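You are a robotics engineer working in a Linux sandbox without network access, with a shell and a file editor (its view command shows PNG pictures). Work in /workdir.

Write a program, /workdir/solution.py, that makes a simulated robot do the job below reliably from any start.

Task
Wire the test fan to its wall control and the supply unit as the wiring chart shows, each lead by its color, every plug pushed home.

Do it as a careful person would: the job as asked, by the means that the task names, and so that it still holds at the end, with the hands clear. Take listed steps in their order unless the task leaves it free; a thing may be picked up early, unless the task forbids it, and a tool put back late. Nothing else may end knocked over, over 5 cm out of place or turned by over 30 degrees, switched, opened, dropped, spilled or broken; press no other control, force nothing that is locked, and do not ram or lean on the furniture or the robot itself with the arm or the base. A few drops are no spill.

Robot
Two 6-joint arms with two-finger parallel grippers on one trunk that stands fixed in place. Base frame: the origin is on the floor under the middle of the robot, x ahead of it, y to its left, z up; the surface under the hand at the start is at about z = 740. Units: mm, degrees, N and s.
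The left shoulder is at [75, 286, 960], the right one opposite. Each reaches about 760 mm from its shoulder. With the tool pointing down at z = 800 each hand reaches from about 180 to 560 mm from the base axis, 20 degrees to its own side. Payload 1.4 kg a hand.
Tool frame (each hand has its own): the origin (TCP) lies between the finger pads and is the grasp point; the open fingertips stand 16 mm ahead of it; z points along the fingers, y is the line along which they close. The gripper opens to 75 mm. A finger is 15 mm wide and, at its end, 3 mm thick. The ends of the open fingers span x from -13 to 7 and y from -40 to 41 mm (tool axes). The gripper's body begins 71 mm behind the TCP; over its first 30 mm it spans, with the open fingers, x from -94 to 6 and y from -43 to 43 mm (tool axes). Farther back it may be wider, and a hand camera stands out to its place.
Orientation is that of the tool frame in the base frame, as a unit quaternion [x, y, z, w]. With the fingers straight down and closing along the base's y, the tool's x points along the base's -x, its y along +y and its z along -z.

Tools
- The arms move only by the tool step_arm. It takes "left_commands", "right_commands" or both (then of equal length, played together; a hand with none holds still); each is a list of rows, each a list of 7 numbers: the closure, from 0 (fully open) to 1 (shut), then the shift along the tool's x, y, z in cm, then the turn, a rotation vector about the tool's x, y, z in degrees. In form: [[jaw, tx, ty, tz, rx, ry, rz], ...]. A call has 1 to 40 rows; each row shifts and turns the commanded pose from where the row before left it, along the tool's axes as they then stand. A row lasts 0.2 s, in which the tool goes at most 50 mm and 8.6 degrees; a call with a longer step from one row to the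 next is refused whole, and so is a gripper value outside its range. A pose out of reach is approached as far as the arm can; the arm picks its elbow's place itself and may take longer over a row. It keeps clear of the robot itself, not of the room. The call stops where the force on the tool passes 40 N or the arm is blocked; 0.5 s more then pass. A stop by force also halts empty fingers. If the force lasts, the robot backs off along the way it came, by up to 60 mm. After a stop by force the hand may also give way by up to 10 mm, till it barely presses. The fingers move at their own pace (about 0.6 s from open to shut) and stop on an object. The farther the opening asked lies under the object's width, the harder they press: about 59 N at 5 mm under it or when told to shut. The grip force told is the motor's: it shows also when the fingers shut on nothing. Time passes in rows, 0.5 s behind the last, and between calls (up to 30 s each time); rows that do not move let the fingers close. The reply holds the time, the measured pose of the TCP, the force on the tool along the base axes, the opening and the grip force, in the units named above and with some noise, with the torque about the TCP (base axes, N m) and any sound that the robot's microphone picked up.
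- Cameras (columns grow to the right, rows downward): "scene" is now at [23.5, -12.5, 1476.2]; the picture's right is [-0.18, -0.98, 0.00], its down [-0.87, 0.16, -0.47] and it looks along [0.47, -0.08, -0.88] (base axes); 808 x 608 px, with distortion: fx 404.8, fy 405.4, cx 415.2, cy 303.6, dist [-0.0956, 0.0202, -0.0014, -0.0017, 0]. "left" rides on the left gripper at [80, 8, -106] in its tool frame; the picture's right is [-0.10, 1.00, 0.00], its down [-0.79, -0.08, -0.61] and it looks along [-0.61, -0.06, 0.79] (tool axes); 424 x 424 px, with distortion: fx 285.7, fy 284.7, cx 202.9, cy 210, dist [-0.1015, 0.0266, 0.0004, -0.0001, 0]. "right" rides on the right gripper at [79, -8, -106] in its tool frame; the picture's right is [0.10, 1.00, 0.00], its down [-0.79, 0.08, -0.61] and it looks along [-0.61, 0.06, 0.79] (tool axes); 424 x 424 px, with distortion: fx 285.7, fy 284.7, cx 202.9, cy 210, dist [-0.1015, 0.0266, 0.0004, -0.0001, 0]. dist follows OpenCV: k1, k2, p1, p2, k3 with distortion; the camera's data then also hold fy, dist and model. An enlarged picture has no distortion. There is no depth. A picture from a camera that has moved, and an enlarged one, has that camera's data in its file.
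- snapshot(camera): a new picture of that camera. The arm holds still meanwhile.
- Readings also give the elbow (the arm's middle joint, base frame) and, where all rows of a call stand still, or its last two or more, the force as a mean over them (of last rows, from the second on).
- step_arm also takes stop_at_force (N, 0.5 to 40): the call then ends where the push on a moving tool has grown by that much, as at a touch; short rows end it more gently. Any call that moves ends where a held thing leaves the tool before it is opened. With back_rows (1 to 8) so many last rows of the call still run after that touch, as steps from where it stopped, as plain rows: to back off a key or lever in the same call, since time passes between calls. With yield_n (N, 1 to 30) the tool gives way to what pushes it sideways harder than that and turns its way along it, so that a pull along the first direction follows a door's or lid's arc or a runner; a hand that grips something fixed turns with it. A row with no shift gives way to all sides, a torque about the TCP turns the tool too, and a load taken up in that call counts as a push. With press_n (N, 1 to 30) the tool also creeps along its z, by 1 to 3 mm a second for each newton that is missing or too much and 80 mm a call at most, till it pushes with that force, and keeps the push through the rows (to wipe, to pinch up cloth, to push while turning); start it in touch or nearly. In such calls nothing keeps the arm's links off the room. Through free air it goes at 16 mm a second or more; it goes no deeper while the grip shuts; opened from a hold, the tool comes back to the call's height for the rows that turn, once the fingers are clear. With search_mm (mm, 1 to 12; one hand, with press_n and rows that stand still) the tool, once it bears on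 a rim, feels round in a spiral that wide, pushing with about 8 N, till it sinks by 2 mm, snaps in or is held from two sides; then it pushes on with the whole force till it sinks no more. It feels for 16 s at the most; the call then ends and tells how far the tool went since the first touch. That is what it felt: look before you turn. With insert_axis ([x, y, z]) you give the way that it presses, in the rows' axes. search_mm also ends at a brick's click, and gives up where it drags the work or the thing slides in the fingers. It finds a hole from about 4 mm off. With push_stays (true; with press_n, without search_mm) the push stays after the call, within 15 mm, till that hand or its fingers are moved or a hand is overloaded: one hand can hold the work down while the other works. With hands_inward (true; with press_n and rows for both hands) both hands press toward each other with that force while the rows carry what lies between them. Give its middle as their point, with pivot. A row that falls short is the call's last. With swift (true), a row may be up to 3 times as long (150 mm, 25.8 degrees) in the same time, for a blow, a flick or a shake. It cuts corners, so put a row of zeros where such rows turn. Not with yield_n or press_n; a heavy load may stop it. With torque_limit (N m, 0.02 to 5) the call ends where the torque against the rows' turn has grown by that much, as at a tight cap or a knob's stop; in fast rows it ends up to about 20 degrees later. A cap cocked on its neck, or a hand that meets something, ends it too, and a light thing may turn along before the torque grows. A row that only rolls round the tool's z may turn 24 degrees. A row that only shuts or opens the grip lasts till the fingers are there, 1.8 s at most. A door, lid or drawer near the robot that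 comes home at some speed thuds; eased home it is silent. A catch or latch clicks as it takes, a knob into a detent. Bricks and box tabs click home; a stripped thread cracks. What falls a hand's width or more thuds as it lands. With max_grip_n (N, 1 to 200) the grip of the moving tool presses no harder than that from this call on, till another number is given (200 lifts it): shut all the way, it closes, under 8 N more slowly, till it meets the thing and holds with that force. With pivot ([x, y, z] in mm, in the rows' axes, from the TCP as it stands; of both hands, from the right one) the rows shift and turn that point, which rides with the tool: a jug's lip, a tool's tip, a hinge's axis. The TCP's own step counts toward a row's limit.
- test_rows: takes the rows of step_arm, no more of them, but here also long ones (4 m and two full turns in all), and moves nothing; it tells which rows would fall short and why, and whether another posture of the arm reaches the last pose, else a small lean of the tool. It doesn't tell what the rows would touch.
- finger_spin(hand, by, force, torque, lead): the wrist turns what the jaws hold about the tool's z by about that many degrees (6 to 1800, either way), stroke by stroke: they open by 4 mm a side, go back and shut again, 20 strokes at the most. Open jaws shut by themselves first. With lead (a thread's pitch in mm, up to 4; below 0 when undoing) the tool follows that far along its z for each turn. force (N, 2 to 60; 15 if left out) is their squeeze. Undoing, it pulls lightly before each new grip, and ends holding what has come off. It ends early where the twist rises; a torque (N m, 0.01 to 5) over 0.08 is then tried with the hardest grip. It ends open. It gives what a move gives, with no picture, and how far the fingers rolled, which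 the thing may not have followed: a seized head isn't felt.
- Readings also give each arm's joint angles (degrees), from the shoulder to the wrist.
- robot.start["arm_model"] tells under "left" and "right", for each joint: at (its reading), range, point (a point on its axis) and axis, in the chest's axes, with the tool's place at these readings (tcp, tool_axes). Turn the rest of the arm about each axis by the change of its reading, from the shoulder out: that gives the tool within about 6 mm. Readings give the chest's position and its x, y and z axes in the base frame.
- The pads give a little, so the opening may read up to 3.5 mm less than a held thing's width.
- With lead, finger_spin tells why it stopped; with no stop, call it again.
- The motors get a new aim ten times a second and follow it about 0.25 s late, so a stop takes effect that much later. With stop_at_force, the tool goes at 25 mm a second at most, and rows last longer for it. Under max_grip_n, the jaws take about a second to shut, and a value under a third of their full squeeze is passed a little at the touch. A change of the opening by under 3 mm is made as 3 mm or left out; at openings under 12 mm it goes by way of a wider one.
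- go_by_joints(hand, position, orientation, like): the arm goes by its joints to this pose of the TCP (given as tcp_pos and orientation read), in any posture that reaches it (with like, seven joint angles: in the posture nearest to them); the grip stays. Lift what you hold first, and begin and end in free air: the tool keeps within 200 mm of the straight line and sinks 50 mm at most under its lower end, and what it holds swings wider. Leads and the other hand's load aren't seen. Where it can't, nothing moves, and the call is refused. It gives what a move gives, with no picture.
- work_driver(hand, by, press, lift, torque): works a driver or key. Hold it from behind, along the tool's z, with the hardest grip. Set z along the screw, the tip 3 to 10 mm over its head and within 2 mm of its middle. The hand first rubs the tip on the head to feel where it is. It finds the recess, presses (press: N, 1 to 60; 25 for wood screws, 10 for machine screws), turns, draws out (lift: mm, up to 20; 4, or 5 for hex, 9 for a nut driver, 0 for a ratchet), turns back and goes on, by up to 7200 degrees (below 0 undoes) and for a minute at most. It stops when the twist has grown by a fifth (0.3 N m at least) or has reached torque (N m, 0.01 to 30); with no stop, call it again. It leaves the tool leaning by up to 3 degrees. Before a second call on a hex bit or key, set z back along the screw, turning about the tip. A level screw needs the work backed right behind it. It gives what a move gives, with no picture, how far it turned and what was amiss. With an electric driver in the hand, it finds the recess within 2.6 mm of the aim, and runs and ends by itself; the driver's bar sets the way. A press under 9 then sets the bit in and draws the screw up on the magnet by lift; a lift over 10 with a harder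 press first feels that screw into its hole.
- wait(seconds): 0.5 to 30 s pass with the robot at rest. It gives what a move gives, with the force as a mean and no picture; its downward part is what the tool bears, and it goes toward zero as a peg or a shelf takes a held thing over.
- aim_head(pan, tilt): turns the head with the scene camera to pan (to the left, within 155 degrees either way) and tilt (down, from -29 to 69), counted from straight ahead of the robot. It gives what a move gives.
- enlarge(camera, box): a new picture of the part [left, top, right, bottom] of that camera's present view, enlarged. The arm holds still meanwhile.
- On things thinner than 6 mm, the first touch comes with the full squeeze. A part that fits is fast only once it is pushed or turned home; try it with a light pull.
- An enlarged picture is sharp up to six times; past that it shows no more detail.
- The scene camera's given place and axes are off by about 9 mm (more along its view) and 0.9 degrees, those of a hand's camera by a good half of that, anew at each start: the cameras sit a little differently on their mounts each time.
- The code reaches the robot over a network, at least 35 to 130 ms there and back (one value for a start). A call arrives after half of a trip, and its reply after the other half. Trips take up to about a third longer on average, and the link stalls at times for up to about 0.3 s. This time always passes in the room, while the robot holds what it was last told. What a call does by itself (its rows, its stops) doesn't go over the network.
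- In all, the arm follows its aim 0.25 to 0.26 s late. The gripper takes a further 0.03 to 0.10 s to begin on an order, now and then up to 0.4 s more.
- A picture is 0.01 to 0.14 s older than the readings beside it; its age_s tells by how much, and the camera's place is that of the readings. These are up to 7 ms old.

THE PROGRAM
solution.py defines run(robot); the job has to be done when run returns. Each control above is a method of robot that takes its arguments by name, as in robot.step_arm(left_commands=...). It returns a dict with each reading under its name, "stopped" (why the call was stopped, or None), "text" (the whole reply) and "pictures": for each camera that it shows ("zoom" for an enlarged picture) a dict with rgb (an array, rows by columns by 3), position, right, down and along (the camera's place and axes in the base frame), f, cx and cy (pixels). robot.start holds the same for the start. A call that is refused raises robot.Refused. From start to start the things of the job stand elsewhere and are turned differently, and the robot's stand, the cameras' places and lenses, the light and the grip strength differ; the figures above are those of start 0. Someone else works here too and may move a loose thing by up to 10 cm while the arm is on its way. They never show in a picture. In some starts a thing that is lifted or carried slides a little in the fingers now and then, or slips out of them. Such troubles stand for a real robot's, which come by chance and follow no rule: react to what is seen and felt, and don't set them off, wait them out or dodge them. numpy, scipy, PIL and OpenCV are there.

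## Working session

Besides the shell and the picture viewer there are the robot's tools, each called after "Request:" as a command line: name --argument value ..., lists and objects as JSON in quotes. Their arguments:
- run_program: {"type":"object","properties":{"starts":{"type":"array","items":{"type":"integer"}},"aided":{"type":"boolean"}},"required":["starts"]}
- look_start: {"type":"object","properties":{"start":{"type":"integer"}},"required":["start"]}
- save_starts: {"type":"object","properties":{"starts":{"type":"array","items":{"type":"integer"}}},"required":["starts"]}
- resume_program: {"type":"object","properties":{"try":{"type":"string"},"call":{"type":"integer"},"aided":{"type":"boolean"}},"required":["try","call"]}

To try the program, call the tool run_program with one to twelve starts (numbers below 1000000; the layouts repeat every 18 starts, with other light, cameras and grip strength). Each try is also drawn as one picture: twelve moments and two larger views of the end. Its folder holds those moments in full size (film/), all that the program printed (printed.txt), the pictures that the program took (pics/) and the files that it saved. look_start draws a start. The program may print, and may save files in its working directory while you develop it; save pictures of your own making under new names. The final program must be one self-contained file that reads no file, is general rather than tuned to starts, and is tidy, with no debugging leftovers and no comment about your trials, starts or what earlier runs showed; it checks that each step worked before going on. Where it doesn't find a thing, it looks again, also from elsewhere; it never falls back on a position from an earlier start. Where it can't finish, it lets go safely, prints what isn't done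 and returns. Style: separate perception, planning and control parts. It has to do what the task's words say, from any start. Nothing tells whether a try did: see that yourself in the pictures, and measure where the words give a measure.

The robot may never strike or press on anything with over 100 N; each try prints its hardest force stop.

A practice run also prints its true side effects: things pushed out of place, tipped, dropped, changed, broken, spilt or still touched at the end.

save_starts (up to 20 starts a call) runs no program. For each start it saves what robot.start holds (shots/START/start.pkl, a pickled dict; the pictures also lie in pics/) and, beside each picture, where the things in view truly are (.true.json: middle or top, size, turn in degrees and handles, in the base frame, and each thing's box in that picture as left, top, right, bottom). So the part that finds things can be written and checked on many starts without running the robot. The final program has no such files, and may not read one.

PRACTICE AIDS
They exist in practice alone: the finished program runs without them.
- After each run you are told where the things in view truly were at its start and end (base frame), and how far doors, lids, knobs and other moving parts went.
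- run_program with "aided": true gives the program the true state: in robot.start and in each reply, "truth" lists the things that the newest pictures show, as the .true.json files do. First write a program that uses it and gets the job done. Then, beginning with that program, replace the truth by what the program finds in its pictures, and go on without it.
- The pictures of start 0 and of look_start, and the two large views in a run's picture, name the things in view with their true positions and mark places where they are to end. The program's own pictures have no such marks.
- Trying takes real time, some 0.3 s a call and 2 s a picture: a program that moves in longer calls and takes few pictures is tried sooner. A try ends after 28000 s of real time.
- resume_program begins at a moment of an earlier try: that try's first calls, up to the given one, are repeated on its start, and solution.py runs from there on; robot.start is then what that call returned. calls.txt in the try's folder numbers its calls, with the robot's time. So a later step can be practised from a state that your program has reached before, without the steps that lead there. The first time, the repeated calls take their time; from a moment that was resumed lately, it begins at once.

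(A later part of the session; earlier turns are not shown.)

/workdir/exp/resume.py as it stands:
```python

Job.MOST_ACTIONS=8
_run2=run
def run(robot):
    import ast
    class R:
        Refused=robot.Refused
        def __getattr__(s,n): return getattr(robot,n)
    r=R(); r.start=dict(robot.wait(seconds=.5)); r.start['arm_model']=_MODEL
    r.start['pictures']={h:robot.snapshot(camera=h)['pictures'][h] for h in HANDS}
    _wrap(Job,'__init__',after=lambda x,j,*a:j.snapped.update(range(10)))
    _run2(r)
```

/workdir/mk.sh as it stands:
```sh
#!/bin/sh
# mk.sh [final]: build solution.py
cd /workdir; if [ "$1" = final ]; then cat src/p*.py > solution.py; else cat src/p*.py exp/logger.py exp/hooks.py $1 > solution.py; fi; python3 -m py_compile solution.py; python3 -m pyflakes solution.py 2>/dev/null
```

View /workdir/runs/028_start212/film.png

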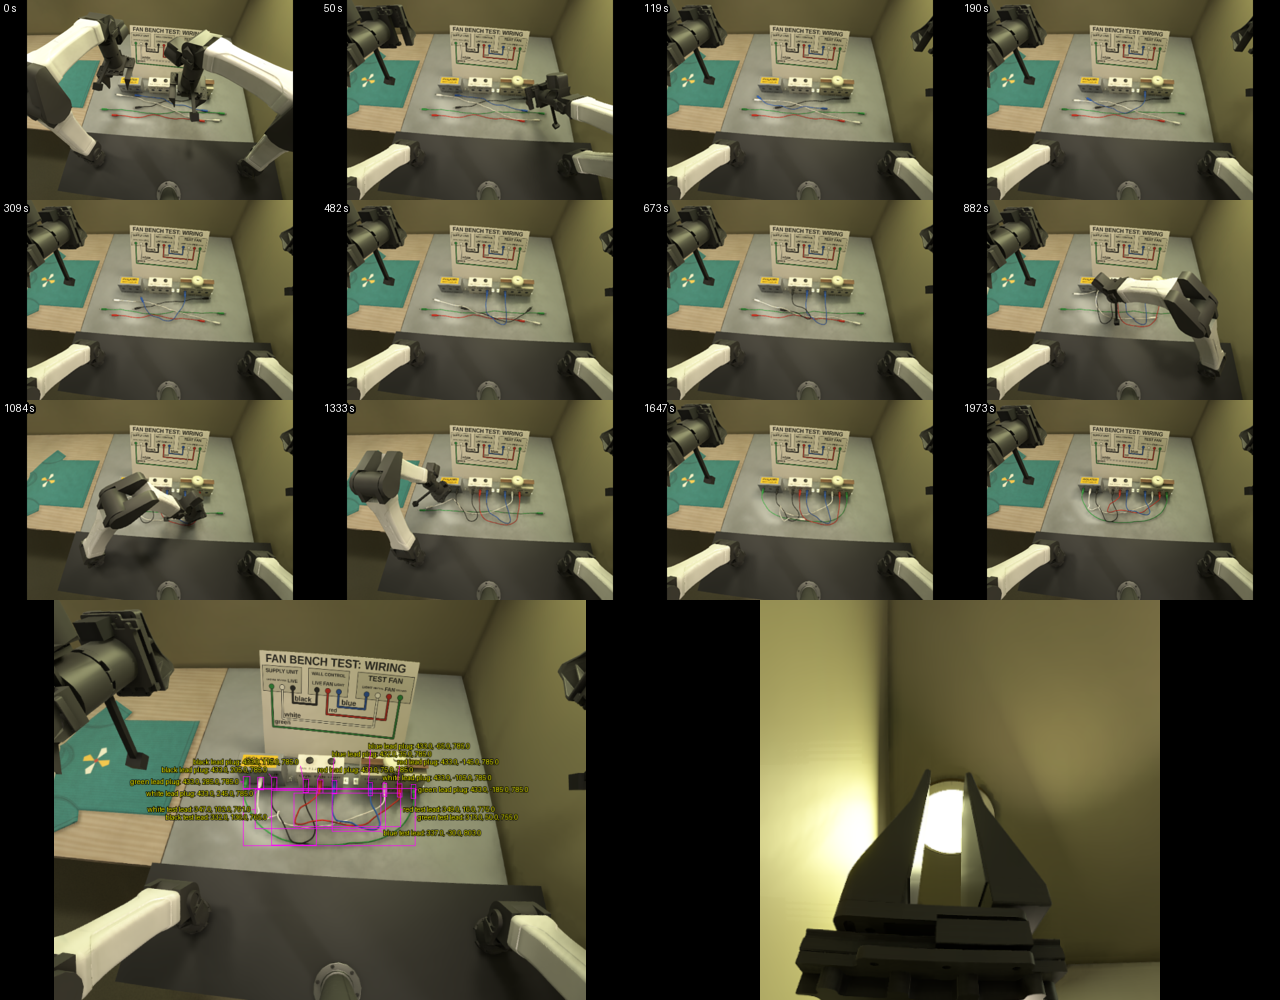

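Request:
run_program --starts '[215,216,217,218,219,220,222,224,227,229,230,235]' --aided false

```text
start 215: the program ran to its end; ended at 816 s after 821 calls; force stops 2, the hardest at 40 N; side effects: none; picture: runs/029_start215/film.png
truly, at the start (base frame, mm): green test lead middle [368.0, -71.0, 742.0]; green lead plug middle [333.0, 257.0, 746.0], turned -171.0 degrees; green lead plug middle [404.0, -399.0, 746.0], turned 3.0 degrees; white test lead middle [385.0, -54.0, 743.0]; white lead plug middle [380.0, 235.0, 746.0], turned -1.0 degrees; white lead plug middle [376.0, -342.0, 746.0], turned 177.0 degrees; red test lead middle [416.0, 29.0, 743.0]; red lead plug middle [424.0, 270.0, 746.0], turned -8.0 degrees; red lead plug middle [410.0, -212.0, 746.0], turned -167.0 degrees; black test lead middle [491.0, -150.0, 743.0]; black lead plug middle [531.0, 46.0, 746.0], turned -7.0 degrees; black lead plug middle [454.0, -345.0, 746.0], turned -5.0 degrees; blue test lead middle [475.0, -92.0, 743.0]; blue lead plug middle [453.0, 108.0, 746.0], turned -174.0 degrees; blue lead plug middle [498.0, -291.0, 746.0], turned 4.0 degrees
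truly, at the end (base frame, mm): green test lead middle [408.0, -96.0, 759.0]; green lead plug middle [533.0, 135.0, 785.0], turned -91.0 degrees; green lead plug middle [533.0, -335.0, 785.0], turned 89.0 degrees; white test lead middle [409.0, -82.0, 759.0]; white lead plug middle [533.0, 95.0, 785.0], turned -93.0 degrees; white lead plug middle [533.0, -255.0, 785.0], turned -88.0 degrees; red test lead middle [418.0, -188.0, 758.0]; red lead plug middle [533.0, -75.0, 785.0], turned 91.0 degrees; red lead plug middle [533.0, -295.0, 785.0], turned 88.0 degrees; black test lead middle [443.0, 39.0, 762.0]; black lead plug middle [533.0, -35.0, 785.0], turned 91.0 degrees; black lead plug middle [533.0, 55.0, 785.0], turned 88.0 degrees; blue test lead middle [429.0, -180.0, 764.0]; blue lead plug middle [533.0, -115.0, 785.0], turned 91.0 degrees; blue lead plug middle [533.0, -215.0, 785.0], turned -89.0 degrees
At socket 6: the right arm didn't get there: stopped in row 2 (right hand): the force on the tool passed its limit at 40 N (the readings are from after the stop); the commanded pose is now the measured one.
At socket 1: the right arm didn't get there: stopped in row 3 (right hand): the force on the tool passed its limit at 40 N (the readings are from after the stop); the commanded pose is now the measured one.
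All ten plugs are home.

start 216: the program ran to its end; ended at 732 s after 780 calls; force stops 3, the hardest at 40 N; side effects: none; picture: runs/029_start216/film.png
truly, at the start (base frame, mm): green test lead middle [273.0, -79.0, 742.0]; green lead plug middle [279.0, 252.0, 746.0], turned -179.0 degrees; green lead plug middle [270.0, -410.0, 746.0], turned -176.0 degrees; white test lead middle [352.0, -181.0, 742.0]; white lead plug middle [319.0, 108.0, 746.0], turned -6.0 degrees; white lead plug middle [390.0, -470.0, 746.0], turned -171.0 degrees; red test lead middle [342.0, -12.0, 743.0]; red lead plug middle [344.0, 226.0, 746.0], turned 2.0 degrees; red lead plug middle [280.0, -238.0, 746.0], turned 149.0 degrees; black test lead middle [402.0, -228.0, 743.0]; black lead plug middle [395.0, -28.0, 746.0], turned -16.0 degrees; black lead plug middle [426.0, -427.0, 746.0], turned -1.0 degrees; blue test lead middle [412.0, -52.0, 744.0]; blue lead plug middle [434.0, 142.0, 746.0], turned -174.0 degrees; blue lead plug middle [311.0, -217.0, 746.0], turned -29.0 degrees; wiring chart middle [698.0, -150.0, 873.0], turned -89.0 degrees
truly, at the end (base frame, mm): green test lead middle [357.0, -97.0, 758.0]; green lead plug middle [483.0, 135.0, 785.0], turned -93.0 degrees; green lead plug middle [483.0, -335.0, 785.0], turned 88.0 degrees; white test lead middle [359.0, -86.0, 760.0]; white lead plug middle [483.0, 95.0, 785.0], turned -94.0 degrees; white lead plug middle [483.0, -255.0, 785.0], turned -90.0 degrees; red test lead middle [367.0, -185.0, 758.0]; red lead plug middle [483.0, -75.0, 785.0], turned 91.0 degrees; red lead plug middle [483.0, -295.0, 785.0], turned 89.0 degrees; black test lead middle [379.0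, -4.0, 764.0]; black lead plug middle [483.0, 55.0, 785.0], turned 90.0 degrees; black lead plug middle [483.0, -35.0, 785.0], turned -89.0 degrees; blue test lead middle [380.0, -164.0, 764.0]; blue lead plug middle [483.0, -115.0, 785.0], turned -90.0 degrees; blue lead plug middle [483.0, -215.0, 785.0], turned -90.0 degrees
At socket 6: the left arm didn't get there: stopped in row 2 (left hand): the force on the tool passed its limit at 40 N (the readings are from after the stop); the commanded pose is now the measured one.
At socket 7: the left arm didn't get there: stopped in row 2 (left hand): the force on the tool passed its limit at 40 N (the readings are from after the stop); the commanded pose is now the measured one.
At socket 4: the right arm didn't get there: stopped in row 2 (right hand): the force on the tool passed its limit at 40 N (the readings are from after the stop); the commanded pose is now the measured one.
All ten plugs are home.

start 217: the program ran to its end; ended at 1146 s after 1087 calls; force stops 0; side effects: none; picture: runs/029_start217/film.png
truly, at the start (base frame, mm): green test lead middle [292.0, -128.0, 742.0]; green lead plug middle [264.0, 201.0, 746.0], turned -173.0 degrees; green lead plug middle [320.0, -458.0, 746.0], turned -170.0 degrees; white test lead middle [338.0, -72.0, 742.0]; white lead plug middle [315.0, 218.0, 746.0], turned -24.0 degrees; white lead plug middle [364.0, -362.0, 746.0], turned -168.0 degrees; red test lead middle [361.0, 69.0, 743.0]; red lead plug middle [449.0, 284.0, 746.0], turned 175.0 degrees; red lead plug middle [193.0, -78.0, 717.0], turned 9.0 degrees; black test lead middle [366.0, -203.0, 746.0]; black lead plug middle [256.0, -35.0, 752.0], turned -175.0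 degrees; black lead plug middle [479.0, -369.0, 746.0], turned 34.0 degrees; blue test lead middle [435.0, -24.0, 744.0]; blue lead plug middle [365.0, 163.0, 746.0], turned -159.0 degrees; blue lead plug middle [462.0, -221.0, 746.0], turned 1.0 degrees; wiring chart middle [672.0, -13.0, 873.0], turned -91.0 degrees
truly, at the end (base frame, mm): green test lead middle [358.0, -58.0, 759.0]; green lead plug middle [483.0, 185.0, 785.0], turned 91.0 degrees; green lead plug middle [483.0, -285.0, 785.0], turned 89.0 degrees; white test lead middle [361.0, -47.0, 761.0]; white lead plug middle [483.0, 145.0, 785.0], turned -91.0 degrees; white lead plug middle [483.0, -205.0, 785.0], turned -90.0 degrees; red test lead middle [369.0, -116.0, 767.0]; red lead plug middle [483.0, -25.0, 785.0], turned 90.0 degrees; red lead plug middle [483.0, -245.0, 785.0], turned -91.0 degrees; black test lead middle [386.0, 51.0, 765.0]; black lead plug middle [483.0, 15.0, 785.0], turned -92.0 degrees; black lead plug middle [483.0, 105.0, 785.0], turned 86.0 degrees; blue test lead middle [377.0, -114.0, 763.0]; blue lead plug middle [483.0, -65.0, 785.0], turned 92.0 degrees; blue lead plug middle [483.0, -165.0, 785.0], turned -89.0 degrees
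All ten plugs are home.

start 218: the program ran to its end; ended at 958 s after 949 calls; force stops 1, the hardest at 40 N; side effects: none; picture: runs/029_start218/film.png
truly, at the start (base frame, mm): green test lead middle [284.0, -27.0, 742.0]; green lead plug middle [266.0, 303.0, 746.0], turned -175.0 degrees; green lead plug middle [302.0, -358.0, 746.0], turned -174.0 degrees; white test lead middle [345.0, -13.0, 742.0]; white lead plug middle [323.0, 277.0, 746.0], turned -160.0 degrees; white lead plug middle [368.0, -303.0, 746.0], turned -172.0 degrees; red test lead middle [427.0, 133.0, 743.0]; red lead plug middle [388.0, 371.0, 746.0], turned 4.0 degrees; red lead plug middle [467.0, -104.0, 746.0], turned -160.0 degrees; black test lead middle [383.0, -7.0, 743.0]; black lead plug middle [400.0, 194.0, 746.0], turned -10.0 degrees; black lead plug middle [367.0, -207.0, 746.0], turned -10.0 degrees; blue test lead middle [479.0, 186.0, 743.0]; blue lead plug middle [479.0, 387.0, 746.0], turned -172.0 degrees; blue lead plug middle [478.0, -15.0, 746.0], turned -6.0 degrees
truly, at the end (base frame, mm): green test lead middle [359.0, 47.0, 759.0]; green lead plug middle [483.0, 285.0, 785.0], turned 90.0 degrees; green lead plug middle [483.0, -185.0, 785.0], turned 90.0 degrees; white test lead middle [362.0, 57.0, 758.0]; white lead plug middle [483.0, 245.0, 785.0], turned 91.0 degrees; white lead plug middle [483.0, -105.0, 785.0], turned -89.0 degrees; red test lead middle [373.0, -14.0, 760.0]; red lead plug middle [483.0, 75.0, 785.0], turned -91.0 degrees; red lead plug middle [483.0, -145.0, 785.0], turned 89.0 degrees; black test lead middle [388.0, 186.0, 764.0]; black lead plug middle [483.0, 115.0, 785.0], turned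 -95.0 degrees; black lead plug middle [483.0, 205.0, 785.0], turned 90.0 degrees; blue test lead middle [376.0, -15.0, 764.0]; blue lead plug middle [483.0, 35.0, 785.0], turned -117.0 degrees; blue lead plug middle [483.0, -65.0, 785.0], turned 88.0 degrees
At socket 3: the right arm didn't get there: stopped in row 2 (right hand): the force on the tool passed its limit at 40 N (the readings are from after the stop); the commanded pose is now the measured one.
All ten plugs are home.

start 219: the program ran to its end; ended at 916 s after 930 calls; force stops 2, the hardest at 40 N; side effects: none; picture: runs/029_start219/film.png
truly, at the start (base frame, mm): green test lead middle [324.0, 12.0, 742.0]; green lead plug middle [264.0, 333.0, 746.0], turned -171.0 degrees; green lead plug middle [388.0, -309.0, 746.0], turned -167.0 degrees; white test lead middle [317.0, 52.0, 743.0]; white lead plug middle [318.0, 342.0, 746.0], turned -179.0 degrees; white lead plug middle [303.0, -238.0, 746.0], turned -2.0 degrees; red test lead middle [358.0, 79.0, 743.0]; red lead plug middle [354.0, 316.0, 746.0], turned 179.0 degrees; red lead plug middle [335.0, -159.0, 746.0], turned -7.0 degrees; black test lead middle [427.0, -25.0, 743.0]; black lead plug middle [388.0, 173.0, 746.0], turned 6.0 degrees; black lead plug middle [467.0, -221.0, 746.0], turned 5.0 degrees; blue test lead middle [457.0, 81.0, 743.0]; blue lead plug middle [427.0, 279.0, 746.0], turned -164.0 degrees; blue lead plug middle [486.0, -118.0, 746.0], turned 2.0 degrees; wiring chart middle [680.0, 141.0, 873.0], turned -96.0 degrees
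truly, at the end (base frame, mm): green test lead middle [360.0, 41.0, 760.0]; green lead plug middle [483.0, 285.0, 785.0], turned 89.0 degrees; green lead plug middle [483.0, -185.0, 785.0], turned 90.0 degrees; white test lead middle [359.0, 76.0, 760.0]; white lead plug middle [483.0, 245.0, 785.0], turned 90.0 degrees; white lead plug middle [483.0, -105.0, 785.0], turned 89.0 degrees; red test lead middle [366.0, -25.0, 762.0]; red lead plug middle [483.0, 75.0, 785.0], turned -91.0 degrees; red lead plug middle [483.0, -145.0, 785.0], turned 84.0 degrees; black test lead middle [378.0, 147.0, 764.0]; black lead plug middle [483.0, 205.0, 785.0], turned 90.0 degrees; black lead plug middle [483.0, 115.0, 785.0], turned -89.0 degrees; blue test lead middle [377.0, -20.0, 765.0]; blue lead plug middle [483.0, 35.0, 785.0], turned 91.0 degrees; blue lead plug middle [483.0, -65.0, 785.0], turned -87.0 degrees
At socket 4: the right arm didn't get there: stopped in row 2 (right hand): the force on the tool passed its limit at 40 N (the readings are from after the stop); the commanded pose is now the measured one.
At socket 3: the right arm didn't get there: stopped in row 2 (right hand): the force on the tool passed its limit at 40 N (the readings are from after the stop); the commanded pose is now the measured one.
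All ten plugs are home.

start 220: the program ran to its end; ended at 1047 s after 1124 calls; force stops 0; side effects: none; picture: runs/029_start220/film.png
truly, at the start (base frame, mm): green test lead middle [376.0, -298.0, 742.0]; green lead plug middle [623.0, -77.0, 746.0], turned -49.0 degrees; white test lead middle [457.0, -198.0, 744.0]; white lead plug middle [684.0, -18.0, 746.0], turned 127.0 degrees; white lead plug middle [218.0, -361.0, 746.0], turned -53.0 degrees; red test lead middle [358.0, -235.0, 745.0]; red lead plug middle [545.0, -87.0, 746.0], turned -61.0 degrees; red lead plug middle [206.0, -419.0, 746.0], turned 143.0 degrees; black test lead middle [360.0, -379.0, 743.0]; black lead plug middle [537.0, -288.0, 746.0], turned -67.0 degrees; black lead plug middle [201.0, -499.0, 746.0], turned 126.0 degrees; blue test lead middle [501.0, -285.0, 743.0]; blue lead plug middle [643.0, -145.0, 746.0], turned 143.0 degrees; blue lead plug middle [369.0, -434.0, 746.0], turned -147.0 degrees
truly, at the end (base frame, mm): green test lead middle [395.0, -260.0, 755.0]; green lead plug middle [649.0, -176.0, 785.0], turned -134.0 degrees; green lead plug middle [317.0, -508.0, 785.0], turned -135.0 degrees; white test lead middle [408.0, -243.0, 763.0]; white lead plug middle [621.0, -204.0, 785.0], turned -137.0 degrees; white lead plug middle [373.0, -451.0, 785.0], turned -135.0 degrees; red test lead middle [339.0, -321.0, 762.0]; red lead plug middle [501.0, -324.0, 785.0], turned -130.0 degrees; red lead plug middle [345.0, -479.0, 785.0], turned 48.0 degrees; black test lead middle [516.0, -181.0, 768.0]; black lead plug middle [592.0, -232.0, 785.0], turned -133.0 degrees; black lead plug middle [529.0, -295.0, 785.0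], turned -135.0 degrees; blue test lead middle [360.0, -314.0, 763.0]; blue lead plug middle [472.0, -352.0, 785.0], turned 50.0 degrees; blue lead plug middle [401.0, -423.0, 785.0], turned -130.0 degrees
All ten plugs are home.

start 222: the program ran to its end; ended at 1029 s after 1002 calls; force stops 0; side effects: none; picture: runs/029_start222/film.png
truly, at the start (base frame, mm): green test lead middle [328.0, -42.0, 742.0]; green lead plug middle [283.0, 286.0, 746.0], turned -170.0 degrees; green lead plug middle [373.0, -369.0, 746.0], turned -169.0 degrees; white test lead middle [420.0, 37.0, 743.0]; white lead plug middle [389.0, 321.0, 746.0], turned 1.0 degrees; white lead plug middle [476.0, -246.0, 746.0], turned -179.0 degrees; red test lead middle [382.0, 18.0, 744.0]; red lead plug middle [354.0, 250.0, 746.0], turned -1.0 degrees; red lead plug middle [484.0, -193.0, 747.0], turned -174.0 degrees; black test lead middle [449.0, -25.0, 743.0]; black lead plug middle [479.0, 171.0, 746.0], turned -3.0 degrees; black lead plug middle [415.0, -221.0, 746.0], turned -7.0 degrees; blue test lead middle [433.0, 183.0, 745.0]; blue lead plug middle [471.0, 379.0, 746.0], turned 174.0 degrees; blue lead plug middle [352.0, 1.0, 746.0], turned -26.0 degrees; wiring chart middle [686.0, 6.0, 873.0], turned -86.0 degrees
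truly, at the end (base frame, mm): green test lead middle [361.0, 43.0, 758.0]; green lead plug middle [483.0, 285.0, 785.0], turned 90.0 degrees; green lead plug middle [483.0, -185.0, 785.0], turned 90.0 degrees; white test lead middle [374.0, 44.0, 758.0]; white lead plug middle [483.0, 245.0, 785.0], turned 90.0 degrees; white lead plug middle [483.0, -105.0, 785.0], turned 90.0 degrees; red test lead middle [371.0, -21.0, 760.0]; red lead plug middle [483.0, 75.0, 785.0], turned -90.0 degrees; red lead plug middle [483.0, -145.0, 785.0], turned -89.0 degrees; black test lead middle [385.0, 135.0, 763.0]; black lead plug middle [483.0, 205.0, 785.0], turned 90.0 degrees; black lead plug middle [483.0, 115.0, 785.0], turned 90.0 degrees; blue test lead middle [392.0, 17.0, 766.0]; blue lead plug middle [483.0, 35.0, 785.0], turned -92.0 degrees; blue lead plug middle [483.0, -65.0, 785.0], turned 90.0 degrees
All ten plugs are home.

start 224: the program ran to its end; ended at 876 s after 882 calls; force stops 0; side effects: none; picture: runs/029_start224/film.png
truly, at the start (base frame, mm): green test lead middle [273.0, 60.0, 742.0]; green lead plug middle [269.0, 391.0, 746.0], turned -178.0 degrees; green lead plug middle [276.0, -271.0, 746.0], turned -176.0 degrees; white test lead middle [401.0, -35.0, 743.0]; white lead plug middle [389.0, 253.0, 746.0], turned 180.0 degrees; white lead plug middle [416.0, -322.0, 746.0], turned 8.0 degrees; red test lead middle [329.0, 80.0, 743.0]; red lead plug middle [309.0, 320.0, 746.0], turned -2.0 degrees; red lead plug middle [350.0, -160.0, 746.0], turned -161.0 degrees; black test lead middle [371.0, -74.0, 743.0]; black lead plug middle [363.0, 127.0, 746.0], turned -4.0 degrees; black lead plug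 middle [379.0, -275.0, 746.0], turned -4.0 degrees; blue test lead middle [435.0, -52.0, 744.0]; blue lead plug middle [477.0, 141.0, 746.0], turned 158.0 degrees; blue lead plug middle [436.0, -251.0, 746.0], turned 2.0 degrees
truly, at the end (base frame, mm): green test lead middle [359.0, -2.0, 758.0]; green lead plug middle [483.0, 235.0, 785.0], turned 91.0 degrees; green lead plug middle [483.0, -235.0, 785.0], turned 88.0 degrees; white test lead middle [367.0, 9.0, 757.0]; white lead plug middle [483.0, 195.0, 785.0], turned -91.0 degrees; white lead plug middle [483.0, -155.0, 785.0], turned -89.0 degrees; red test lead middle [371.0, -66.0, 762.0]; red lead plug middle [483.0, 25.0, 785.0], turned -97.0 degrees; red lead plug middle [483.0, -195.0, 785.0], turned -89.0 degrees; black test lead middle [388.0, 138.0, 765.0]; black lead plug middle [483.0, 65.0, 785.0], turned -100.0 degrees; black lead plug middle [483.0, 155.0, 785.0], turned 90.0 degrees; blue test lead middle [381.0, -75.0, 761.0]; blue lead plug middle [483.0, -15.0, 785.0], turned -92.0 degrees; blue lead plug middle [483.0, -115.0, 785.0], turned -89.0 degrees
All ten plugs are home.

start 227: the program ran to its end; ended at 1067 s after 1032 calls; force stops 4, the hardest at 40 N; side effects: none; picture: runs/029_start227/film.png
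truly, at the start (base frame, mm): green test lead middle [425.0, 55.0, 743.0]; green lead plug middle [430.0, 382.0, 746.0], turned -3.0 degrees; green lead plug middle [415.0, -271.0, 746.0], turned 172.0 degrees; white test lead middle [362.0, 37.0, 742.0]; white lead plug middle [359.0, 328.0, 746.0], turned -158.0 degrees; white lead plug middle [366.0, -254.0, 746.0], turned -177.0 degrees; red test lead middle [424.0, 56.0, 743.0]; red lead plug middle [444.0, 293.0, 746.0], turned -6.0 degrees; red lead plug middle [399.0, -180.0, 746.0], turned 0.0 degrees; black test lead middle [486.0, -7.0, 745.0]; black lead plug middle [453.0, 191.0, 746.0], turned 10.0 degrees; black lead plug middle [518.0, -204.0, 746.0], turned -170.0 degrees; blue test lead middle [502.0, -1.0, 745.0]; blue lead plug middle [490.0, 198.0, 746.0], turned 13.0 degrees; blue lead plug middle [490.0, -200.0, 747.0], turned 165.0 degrees
truly, at the end (base frame, mm): green test lead middle [415.0, 66.0, 757.0]; green lead plug middle [533.0, 285.0, 785.0], turned 90.0 degrees; green lead plug middle [532.0, -184.0, 785.0], turned 88.0 degrees; white test lead middle [407.0, 68.0, 759.0]; white lead plug middle [533.0, 245.0, 785.0], turned 90.0 degrees; white lead plug middle [533.0, -105.0, 785.0], turned 89.0 degrees; red test lead middle [425.0, -18.0, 764.0]; red lead plug middle [533.0, 75.0, 785.0], turned -90.0 degrees; red lead plug middle [533.0, -145.0, 785.0], turned -89.0 degrees; black test lead middle [437.0, 128.0, 767.0]; black lead plug middle [533.0, 205.0, 785.0], turned 87.0 degrees; black lead plug middle [533.0, 115.0, 785.0], turned 90.0 degrees; blue test lead middle [432.0, 0.0, 769.0]; blue lead plug middle [533.0, 35.0, 785.0], turned 90.0 degrees; blue lead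 plug middle [533.0, -65.0, 785.0], turned 90.0 degrees
At socket 3: the left arm didn't get there: stopped in row 2 (left hand): the force on the tool passed its limit at 40 N (the readings are from after the stop); the commanded pose is now the measured one.
At socket 9: the left arm didn't get there: stopped in row 3 (left hand): the force on the tool passed its limit at 40 N (the readings are from after the stop); the commanded pose is now the measured one.
At socket 5: the left arm didn't get there: stopped in row 2 (left hand): the force on the tool passed its limit at 40 N (the readings are from after the stop); the commanded pose is now the measured one.
At socket 2: the plug slipped out of the fingers.
At socket 2: the plug slipped out of the fingers.
At socket 10: the right arm didn't get there: stopped in row 2 (right hand): the force on the tool passed its limit at 40 N (the readings are from after the stop); the commanded pose is now the measured one.
All ten plugs are home.

start 229: the program ran to its end; ended at 791 s after 807 calls; force stops 0; side effects: none; picture: runs/029_start229/film.png
truly, at the start (base frame, mm): green test lead middle [258.0, 56.0, 742.0]; green lead plug middle [258.0, 387.0, 746.0], turned -179.0 degrees; green lead plug middle [258.0, -275.0, 746.0], turned -168.0 degrees; white test lead middle [332.0, 98.0, 744.0]; white lead plug middle [332.0, 380.0, 746.0], turned -8.0 degrees; white lead plug middle [468.0, -111.0, 747.0], turned -119.0 degrees; red test lead middle [372.0, 197.0, 743.0]; red lead plug middle [395.0, 437.0, 746.0], turned -6.0 degrees; red lead plug middle [355.0, -43.0, 746.0], turned 180.0 degrees; black test lead middle [369.0, -17.0, 743.0]; black lead plug middle [388.0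, 184.0, 746.0], turned -14.0 degrees; black lead plug middle [348.0, -217.0, 746.0], turned -23.0 degrees; blue test lead middle [451.0, 61.0, 743.0]; blue lead plug middle [463.0, 262.0, 746.0], turned 178.0 degrees; blue lead plug middle [440.0, -139.0, 746.0], turned -2.0 degrees; wiring chart middle [699.0, 112.0, 873.0], turned -100.0 degrees
truly, at the end (base frame, mm): green test lead middle [359.0, 46.0, 758.0]; green lead plug middle [483.0, 285.0, 785.0], turned 91.0 degrees; green lead plug middle [483.0, -185.0, 785.0], turned -89.0 degrees; white test lead middle [369.0, 94.0, 764.0]; white lead plug middle [483.0, 245.0, 785.0], turned -90.0 degrees; white lead plug middle [483.0, -105.0, 785.0], turned -90.0 degrees; red test lead middle [370.0, -27.0, 763.0]; red lead plug middle [483.0, 75.0, 785.0], turned -91.0 degrees; red lead plug middle [483.0, -145.0, 785.0], turned -89.0 degrees; black test lead middle [393.0, 122.0, 766.0]; black lead plug middle [483.0, 205.0, 785.0], turned 91.0 degrees; black lead plug middle [483.0, 115.0, 785.0], turned 90.0 degrees; blue test lead middle [379.0, -4.0, 765.0]; blue lead plug middle [483.0, 35.0, 785.0], turned 93.0 degrees; blue lead plug middle [483.0, -65.0, 785.0], turned 89.0 degrees
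All ten plugs are home.

start 230: the program ran to its end; ended at 1058 s after 1045 calls; force stops 2, the hardest at 40 N; side effects: none; picture: runs/029_start230/film.png
truly, at the start (base frame, mm): green test lead middle [332.0, 56.0, 742.0]; green lead plug middle [326.0, 387.0, 746.0], turned -173.0 degrees; green lead plug middle [341.0, -274.0, 746.0], turned 177.0 degrees; white test lead middle [359.0, 39.0, 744.0]; white lead plug middle [424.0, 322.0, 746.0], turned 175.0 degrees; white lead plug middle [300.0, -242.0, 746.0], turned -1.0 degrees; red test lead middle [300.0, 79.0, 743.0]; red lead plug middle [295.0, 319.0, 746.0], turned -80.0 degrees; red lead plug middle [291.0, -162.0, 746.0], turned -164.0 degrees; black test lead middle [398.0, 3.0, 743.0]; black lead plug middle [350.0, 197.0, 746.0], turned 6.0 degrees; black lead plug middle [430.0, -195.0, 746.0], turned 3.0 degrees; blue test lead middle [395.0, 15.0, 744.0]; blue lead plug middle [427.0, 212.0, 746.0], turned 177.0 degrees; blue lead plug middle [352.0, -182.0, 746.0], turned -8.0 degrees; wiring chart middle [638.0, 44.0, 873.0], turned -94.0 degrees
truly, at the end (base frame, mm): green test lead middle [329.0, 58.0, 756.0]; green lead plug middle [433.0, 285.0, 785.0], turned 90.0 degrees; green lead plug middle [433.0, -185.0, 785.0], turned 90.0 degrees; white test lead middle [331.0, 78.0, 759.0]; white lead plug middle [433.0, 245.0, 785.0], turned -90.0 degrees; white lead plug middle [433.0, -105.0, 785.0], turned -91.0 degrees; red test lead middle [327.0, -10.0, 764.0]; red lead plug middle [433.0, 75.0, 785.0], turned -91.0 degrees; red lead plug middle [433.0, -145.0, 785.0], turned -89.0 degrees; black test lead middle [354.0, 106.0, 768.0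]; black lead plug middle [433.0, 205.0, 785.0], turned 92.0 degrees; black lead plug middle [433.0, 115.0, 785.0], turned -89.0 degrees; blue test lead middle [345.0, 12.0, 765.0]; blue lead plug middle [433.0, -64.0, 785.0], turned 90.0 degrees; blue lead plug middle [433.0, 35.0, 785.0], turned 89.0 degrees
With the blue lead: the left arm didn't get there: stopped in row 1 (left hand): the force on the tool passed its limit at 40 N (the readings are from after the stop); the commanded pose is now the measured one.
At socket 3: the right arm didn't get there: stopped in row 2 (right hand): the force on the tool passed its limit at 40 N (the readings are from after the stop); the commanded pose is now the measured one.
All ten plugs are home.

start 235: the program ran to its end; ended at 1098 s after 1141 calls; force stops 0; side effects: none; picture: runs/029_start235/film.png
truly, at the start (base frame, mm): green test lead middle [292.0, -128.0, 742.0]; green lead plug middle [264.0, 201.0, 746.0], turned -173.0 degrees; green lead plug middle [320.0, -458.0, 746.0], turned -170.0 degrees; white test lead middle [338.0, -72.0, 742.0]; white lead plug middle [315.0, 218.0, 746.0], turned -24.0 degrees; white lead plug middle [364.0, -362.0, 746.0], turned -168.0 degrees; red test lead middle [361.0, 69.0, 743.0]; red lead plug middle [449.0, 284.0, 746.0], turned 175.0 degrees; red lead plug middle [193.0, -78.0, 717.0], turned 9.0 degrees; black test lead middle [366.0, -203.0, 746.0]; black lead plug middle [256.0, -35.0, 752.0], turned -175.0 degrees; black lead plug middle [479.0, -369.0, 746.0], turned 34.0 degrees; blue test lead middle [435.0, -24.0, 744.0]; blue lead plug middle [365.0, 163.0, 746.0], turned -159.0 degrees; blue lead plug middle [462.0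, -221.0, 746.0], turned 1.0 degrees; wiring chart middle [672.0, -13.0, 873.0], turned -91.0 degrees
truly, at the end (base frame, mm): green test lead middle [358.0, -51.0, 758.0]; green lead plug middle [483.0, 185.0, 785.0], turned 90.0 degrees; green lead plug middle [483.0, -285.0, 785.0], turned 89.0 degrees; white test lead middle [359.0, -33.0, 760.0]; white lead plug middle [483.0, 145.0, 785.0], turned -89.0 degrees; white lead plug middle [483.0, -205.0, 785.0], turned -90.0 degrees; red test lead middle [370.0, -125.0, 758.0]; red lead plug middle [483.0, -25.0, 785.0], turned 90.0 degrees; red lead plug middle [483.0, -245.0, 785.0], turned 79.0 degrees; black test lead middle [388.0, 39.0, 763.0]; black lead plug middle [483.0, 105.0, 785.0], turned 90.0 degrees; black lead plug middle [483.0, 15.0, 785.0], turned -87.0 degrees; blue test lead middle [379.0, -113.0, 767.0]; blue lead plug middle [483.0, -65.0, 785.0], turned -90.0 degrees; blue lead plug middle [483.0, -165.0, 785.0], turned -90.0 degrees
With the black lead: the black lead isn't where it was seen.
With the black lead: the fingers missed the black lead.
With the black lead: the fingers missed the black lead.
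With the black lead: the right arm didn't get there: out of reach.
With the black lead: the fingers missed the black lead.
At socket 3: the pin isn't in the hole.
All ten plugs are home.
```

```bash
cd /workdir; head -5 runs/029_start227/calls.txt; grep -c . runs/029_start227/calls.txt; grep -n -i "snap\b\|stop" runs/029_start227/calls.txt | grep -v snapshot | head -30; ls runs/029_start227 runs/029_start227/pics | head -20; ls runs/029_start227/pics | wc -l; cat exp/logger.py exp/hooks.py mkr.sh
```

```text
1 3.5 s step_arm
2 7.8 s step_arm
3 8.0 s snapshot
4 9.5 s enlarge
5 10.1 s test_rows
1032
runs/029_start227:
calls.txt
film
film.png
pics
printed.txt
solution.py

runs/029_start227/pics:
000_left.json
000_left.png
000_right.json
000_right.png
000_scene.json
000_scene.png
004_scene.json
004_scene.png
005_zoom.json
005_zoom.png
009_left.json
776

import pickle as _pickle, time as _time, traceback as _tb
np.set_printoptions(precision=2,suppress=True,linewidth=200)
class Logged:
    def __init__(s,robot): s._r=robot; s.start=robot.start; s.Refused=robot.Refused; s.log=[]; s.truth=robot.start.get('truth')
    def __getattr__(s,name):
        def f(**k):
            try: r=getattr(s._r,name)(**k)
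            except s.Refused: s.log.append((name,k,None,None)); raise
            if 'truth' in r: s.truth=r['truth']
            s.log.append((name,k,{a:(b if a!='pictures' else {c:{x:y for x,y in d.items() if x!='rgb'} for c,d in b.items()}) for a,b in r.items()},None))
            return r
        return f
    def save(s): _pickle.dump(s.log,open('log.pkl','wb')); _pickle.dump(dict(s.start),open('start.pkl','wb'))

# ---- dev hooks (not part of the final program)
def _describe(a):
    n=type(a).__name__
    if n=='Relay': return '%s %s %s at %s op %d lean %s by %s yaw %.0f'%(n,a.hand,a.colour,a.taken[:2,3].round(),a.opening,np.degrees(np.arcsin(a.taken[2,:2])).round(),(a.laid-a.taken)[:2,3].round(),turn_of(a.laid@inverse(a.taken))[2])
    return '%s %s %s ->%d roll %d'%(n,a.hand,a.colour,a.socket,a.roll)+(' from %s %.0f'%(a.plug[:2,3].round(),heading(a.plug[:3,0])) if n=='PlugIn' else ' gap %.1f'%a.gap)
_L=[None]
def _n():
    L=_L[0]; return len(L.log) if isinstance(L,Logged) else L.i
def _wrap(owner,name,after=None,before=None):
    f=owner[name] if isinstance(owner,dict) else getattr(owner,name)
    def g(*a,**k):
        if before: before(*a,**k)
        r=f(*a,**k)
        if after: after(r,*a,**k)
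        return r
    owner.__setitem__(name,g) if isinstance(owner,dict) else setattr(owner,name,g)
_wrap(Job,'do',before=lambda j,a:print('== %d t%.0f'%(_n(),j.link.reading['clock']),_describe(a)),after=lambda r,j,a:isinstance(_L[0],Logged) and _L[0].save())
_wrap(Job,'survey',after=lambda r,j:print('-- %d survey'%_n(),' '.join('%s:%d%s'%(l.colour,arc_lengths(l.cord)[-1],''.join('S' if l.sockets[e] is not None else 'p' if l.plugs[e] is not None else '?' for e in(0,1))) for l in j.leads),{k:round(float(g),1) for k,g in j.gaps.items() if g}))
_wrap(Job,'leave_plug',before=lambda j,arm,a,i:print('   LEFT',a.socket,'snapped' if i.snapped else 'NOT snapped %.1f'%i.tip[0]))
def _lb(c,reading,pose,spread,lasting=True):
    if lasting: e=c.true_pose(reading); print('   %d learn'%_n(),spread[0],(pose-e)[:3,3].round(1),turn_of(pose@inverse(e)).round(1))
_wrap(Calibration,'learn',before=_lb)
_wrap(Insertion,'watch',after=lambda r,s:print('    %d d %.1f'%(_n(),s.tip[0]),s.spot[1:].round(1),'rear',s.on_axis(-24)[1:].round(1),'lag %.0f'%s.arm.lag[0]))
_wrap(Insertion,'push',after=lambda r,s,tip,force:print('     F',force.round(1),'SNAP' if s.snapped else ''))
_wrap(globals(),'plug_in_hand',after=lambda r,*a,**k:print('   %d in hand'%_n(),off_grasp(r).round(1),turn_of(PLUG_GRASP@r).round(1)))
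_wrap(globals(),'sight_plug',after=lambda r,v,f,c,e,*a:print('   %d sight'%_n(),None if r is None else ((body_middle(r)-body_middle(e)).round(1),turn_of(r@inverse(e)).round(0))))
_wrap(globals(),'sight_leads',after=lambda r,*a:print('   %d sight_leads'%_n(),r))
_wrap(globals(),'touch_down',after=lambda r,arm,h:print('   %d touch z %.1f lag %.1f'%(_n(),arm.pose[2,3],arm.lag[2])))
_wrap(Arm,'open_to',after=lambda r,arm,o:o==0 and print('   width',arm.opening))
_run=run
def run(robot):
    L=_L[0]=robot if type(robot).__name__=='Replay' else Logged(robot)
    try: _run(L)
    except Exception: _tb.print_exc()
    if L is not robot: L.save(); print(' \n'*3000)
_S=[]
_wrap(globals(),'find_leads',after=lambda r,v,*a:_S.append(dict(n=_n(),jpg=cv2.imencode('.jpg',v.rgb)[1],cam=dict(f=v.focus[0],cx=v.centre[0],cy=v.centre[1],position=v.pose[:3,3],right=-Y,down=-X,along=-Z),leads=[(l.colour,l.cord,l.plugs,l.sockets,l.uppers) for l in r])))
def _keep(r,j):
    _S[-1].update(action=None if r is None else (type(r).__name__,dict(vars(r))),base=j.arms['right'].calibration.base,gaps=dict(j.gaps),steady={h:a.calibration.steady.copy() for h,a in j.arms.items()})
_wrap(Job,'next_action',after=_keep)
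_wrap(Job,'survey',after=lambda r,j:_pickle.dump(_S,open(getattr(_L[0],'__dict__',{}).get('d','.')+'/surveys.pkl','wb')))
_C=[]; _K=[0]
_wrap(Link,'picture',after=lambda *a:_K.__setitem__(0,_K[0]+1))
def _case(name):
    def f(r,v,free,*a):
        if isinstance(v,list): a=(free,*a); v,free=v[-1]
        if r is None and 'sockets' in name: print('   %d %s None'%(_n(),name))
        a=[[(l.colour,l.cord,l.plugs,l.sockets) for l in x] if isinstance(x,list) and x and isinstance(x[0],Lead) else x for x in a]
        _C.append(dict(name=name,n=_n(),k=_K[0]-1,pose=v.pose.copy(),free=cv2.imencode('.png',np.uint8(free*255))[1],args=a,result=r,action=_S[-1].get('action') if _S else None))
    _wrap(globals(),name,after=f)
for _x in('sight_plug','sight_leads','fit_plug_in_hand','find_sockets','track_sockets'): _case(_x)
def _dump(*a):
    d=getattr(_L[0],'__dict__',{}).get('d','.'); _pickle.dump(_C,open(d+'/cases.pkl','wb'))
    if d=='.': _pickle.dump(_S,open('surveys.pkl','wb'))
_wrap(Job,'do',after=_dump)

_G={}
_wrap(globals(),'socket_gap',after=lambda r,v,s:_G.__setitem__(s,r))
_wrap(Job,'check_sockets',after=lambda r,j:print('   gaps',' '.join('-' if g is None else '%.1f'%g for g in _G.values())))
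#!/bin/sh
# mkr.sh 020_109 N: build for resume_program with N actions
cd /workdir; ./mk.sh exp/resume.py
python3 - $1 $2 >> solution.py <<'EOP'
import pickle,sys,json
m=pickle.load(open('runs/%s/start.pkl'%sys.argv[1].replace('_','_start'),'rb'))['arm_model']
print('_MODEL=%r\nJob.MOST_ACTIONS=%s'%(json.loads(json.dumps(m,default=lambda a:a.tolist())),sys.argv[2]))
EOP
python3 -m py_compile solution.py
```

View /workdir/runs/029_start227/film.png

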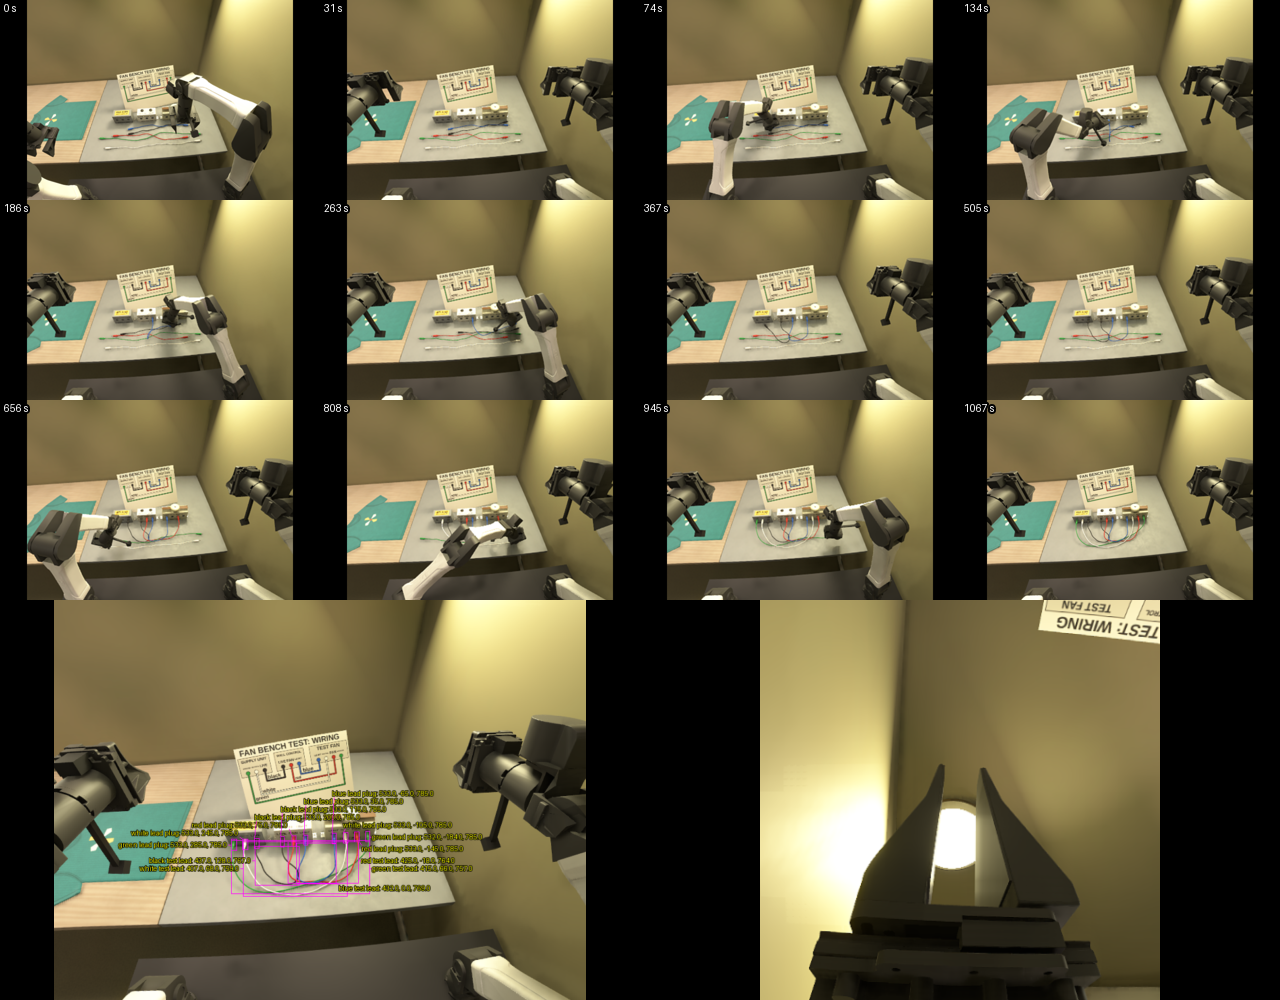

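```bash
cd /workdir && tail -60 runs/029_start227/calls.txt | awk '{printf "%s %s %s | ", $1,$2,$4}'; echo; ls runs/029_start227/pics | grep png | tail -22 | tr '\n' ' '; echo; grep -n "go_by_joints" runs/029_start230/calls.txt; grep -n "go_by_joints" runs/029_start227/calls.txt; head -130 runs/029_start230/calls.txt | awk '{printf "%s %s %s | ", $1,$2,$4}'
```

```text
973 1025.2 step_arm | 974 1026.4 step_arm | 975 1027.7 step_arm | 976 1028.7 step_arm | 977 1028.8 snapshot | 978 1029.7 enlarge | 979 1031.8 step_arm | 980 1032.0 enlarge | 981 1032.3 enlarge | 982 1033.2 step_arm | 983 1033.3 enlarge | 984 1034.2 step_arm | 985 1034.3 enlarge | 986 1035.2 step_arm | 987 1035.3 enlarge | 988 1036.2 step_arm | 989 1036.3 enlarge | 990 1037.2 step_arm | 991 1037.4 enlarge | 992 1038.3 step_arm | 993 1038.4 enlarge | 994 1039.3 step_arm | 995 1039.4 enlarge | 996 1040.3 step_arm | 997 1040.4 enlarge | 998 1041.3 step_arm | 999 1041.5 enlarge | 1000 1042.3 step_arm | 1001 1042.5 enlarge | 1002 1043.4 step_arm | 1003 1043.5 enlarge | 1004 1044.4 step_arm | 1005 1044.5 enlarge | 1006 1045.4 step_arm | 1007 1045.5 enlarge | 1008 1046.9 step_arm | 1009 1047.0 enlarge | 1010 1048.3 step_arm | 1011 1048.4 enlarge | 1012 1049.5 step_arm | 1013 1049.6 enlarge | 1014 1050.8 step_arm | 1015 1051.0 enlarge | 1016 1052.1 step_arm | 1017 1052.2 enlarge | 1018 1053.3 step_arm | 1019 1054.6 step_arm | 1020 1055.6 step_arm | 1021 1056.7 step_arm | 1022 1057.9 step_arm | 1023 1059.4 step_arm | 1024 1060.9 step_arm | 1025 1064.5 step_arm | 1026 1065.4 go_by_joints | 1027 1065.5 enlarge | 1028 1065.9 enlarge | 1029 1066.1 enlarge | 1030 1066.4 enlarge | 1031 1066.5 enlarge | 1032 1066.7 enlarge | 
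919_zoom.png 921_zoom.png 923_zoom.png 932_zoom.png 933_zoom.png 934_zoom.png 935_zoom.png 936_zoom.png 937_zoom.png 941_zoom.png 943_zoom.png 964_zoom.png 965_zoom.png 966_zoom.png 967_zoom.png 968_zoom.png 969_zoom.png 973_zoom.png 975_zoom.png 997_zoom.png 998_zoom.png 999_zoom.png 
245:245 306.2 s go_by_joints
519:519 572.8 s go_by_joints
418:418 464.2 s go_by_joints
513:513 568.9 s go_by_joints
585:585 635.5 s go_by_joints
1026:1026 1065.4 s go_by_joints
1 4.6 step_arm | 2 7.9 step_arm | 3 8.0 snapshot | 4 9.6 enlarge | 5 10.3 test_rows | 6 14.9 step_arm | 7 15.0 snapshot | 8 17.6 test_rows | 9 20.9 step_arm | 10 20.9 snapshot | 11 22.2 test_rows | 12 27.8 step_arm | 13 27.9 snapshot | 14 33.5 step_arm | 15 33.6 test_rows | 16 38.6 step_arm | 17 38.7 snapshot | 18 41.8 test_rows | 19 44.6 step_arm | 20 44.7 snapshot | 21 46.1 test_rows | 22 51.2 step_arm | 23 51.3 snapshot | 24 56.9 step_arm | 25 57.0 enlarge | 26 57.2 enlarge | 27 57.4 enlarge | 28 57.6 enlarge | 29 57.8 enlarge | 30 57.9 enlarge | 31 68.9 test_rows | 32 73.0 step_arm | 33 73.8 step_arm | 34 73.9 enlarge | 35 75.0 step_arm | 36 75.1 enlarge | 37 76.1 step_arm | 38 76.9 step_arm | 39 77.7 step_arm | 40 78.6 step_arm | 41 79.4 step_arm | 42 80.2 step_arm | 43 81.0 step_arm | 44 81.8 step_arm | 45 83.0 step_arm | 46 84.4 step_arm | 47 85.7 step_arm | 48 86.9 step_arm | 49 87.7 step_arm | 50 88.9 step_arm | 51 89.7 step_arm | 52 90.5 step_arm | 53 91.7 step_arm | 54 93.1 step_arm | 55 97.1 step_arm | 56 97.2 enlarge | 57 97.4 enlarge | 58 97.6 enlarge | 59 97.9 enlarge | 60 98.0 enlarge | 61 98.1 enlarge | 62 108.9 test_rows | 63 113.7 step_arm | 64 114.5 step_arm | 65 114.6 enlarge | 66 115.7 step_arm | 67 115.8 enlarge | 68 116.7 step_arm | 69 117.5 step_arm | 70 118.3 step_arm | 71 119.5 step_arm |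 72 120.3 step_arm | 73 121.1 step_arm | 74 121.9 step_arm | 75 122.7 step_arm | 76 123.9 step_arm | 77 125.3 step_arm | 78 126.5 step_arm | 79 127.3 step_arm | 80 128.5 step_arm | 81 129.3 step_arm | 82 130.1 step_arm | 83 131.3 step_arm | 84 132.7 step_arm | 85 137.5 step_arm | 86 137.6 enlarge | 87 137.9 enlarge | 88 138.1 enlarge | 89 138.3 enlarge | 90 138.4 enlarge | 91 138.6 enlarge | 92 148.9 test_rows | 93 154.3 step_arm | 94 155.1 step_arm | 95 155.2 enlarge | 96 156.4 step_arm | 97 156.5 enlarge | 98 157.9 step_arm | 99 158.7 step_arm | 100 159.9 step_arm | 101 160.7 step_arm | 102 160.8 enlarge | 103 162.5 step_arm | 104 164.1 step_arm | 105 165.3 step_arm | 106 166.5 step_arm | 107 167.7 step_arm | 108 168.9 step_arm | 109 169.9 step_arm | 110 169.9 snapshot | 111 171.0 enlarge | 112 173.2 step_arm | 113 173.2 enlarge | 114 173.6 enlarge | 115 174.4 step_arm | 116 174.5 enlarge | 117 175.4 step_arm | 118 175.4 enlarge | 119 176.3 step_arm | 120 176.4 enlarge | 121 177.2 step_arm | 122 177.3 enlarge | 123 178.2 step_arm | 124 178.3 enlarge | 125 179.1 step_arm | 126 179.2 enlarge | 127 180.0 step_arm | 128 180.1 enlarge | 129 181.2 step_arm | 130 181.2 enlarge | 
```

```bash
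cd /workdir && ls runs/029_start227/pics | grep png | sort -n | tail -12 | tr '\n' ' '; echo; sed -n 195,252p runs/029_start230/calls.txt | awk '{printf "%s %s %s | ", $1,$2,$4}'; echo; ls runs/029_start230/pics | grep png | sort -n | awk -F_ '$1>190 && $1<260' | tr '\n' ' '
```

```text
1063_zoom.png 1065_zoom.png 1068_zoom.png 1070_zoom.png 1072_zoom.png 1074_zoom.png 1084_zoom.png 1085_zoom.png 1086_zoom.png 1087_zoom.png 1088_zoom.png 1089_zoom.png 
195 250.4 step_arm | 196 251.2 step_arm | 197 251.3 enlarge | 198 252.4 step_arm | 199 252.5 enlarge | 200 253.4 step_arm | 201 254.2 step_arm | 202 255.4 step_arm | 203 256.2 step_arm | 204 257.0 step_arm | 205 257.8 step_arm | 206 258.6 step_arm | 207 259.8 step_arm | 208 261.2 step_arm | 209 262.4 step_arm | 210 263.6 step_arm | 211 264.8 step_arm | 212 265.9 step_arm | 213 266.7 step_arm | 214 267.5 step_arm | 215 268.7 step_arm | 216 270.1 step_arm | 217 273.5 step_arm | 218 273.6 enlarge | 219 273.8 enlarge | 220 274.0 enlarge | 221 274.2 enlarge | 222 274.3 enlarge | 223 274.4 enlarge | 224 280.8 test_rows | 225 285.5 step_arm | 226 286.2 step_arm | 227 286.3 enlarge | 228 287.6 step_arm | 229 287.6 enlarge | 230 288.8 step_arm | 231 289.6 step_arm | 232 290.8 step_arm | 233 291.6 step_arm | 234 292.4 step_arm | 235 292.5 enlarge | 236 294.0 step_arm | 237 294.8 step_arm | 238 296.0 step_arm | 239 296.8 step_arm | 240 296.9 enlarge | 241 298.2 step_arm | 242 299.4 step_arm | 243 300.8 step_arm | 244 305.4 step_arm | 245 306.2 go_by_joints | 246 306.3 enlarge | 247 306.5 enlarge | 248 306.7 enlarge | 249 307.1 enlarge | 250 307.2 enlarge | 251 307.3 enlarge | 252 314.4 test_rows | 
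196_zoom.png 198_zoom.png 200_zoom.png 202_zoom.png 204_zoom.png 206_zoom.png 208_zoom.png 211_zoom.png 217_zoom.png 218_zoom.png 219_zoom.png 220_zoom.png 221_zoom.png 222_zoom.png 227_zoom.png 229_zoom.png 249_zoom.png 250_zoom.png 251_zoom.png 252_zoom.png 253_zoom.png 254_zoom.png 259_zoom.png 
```

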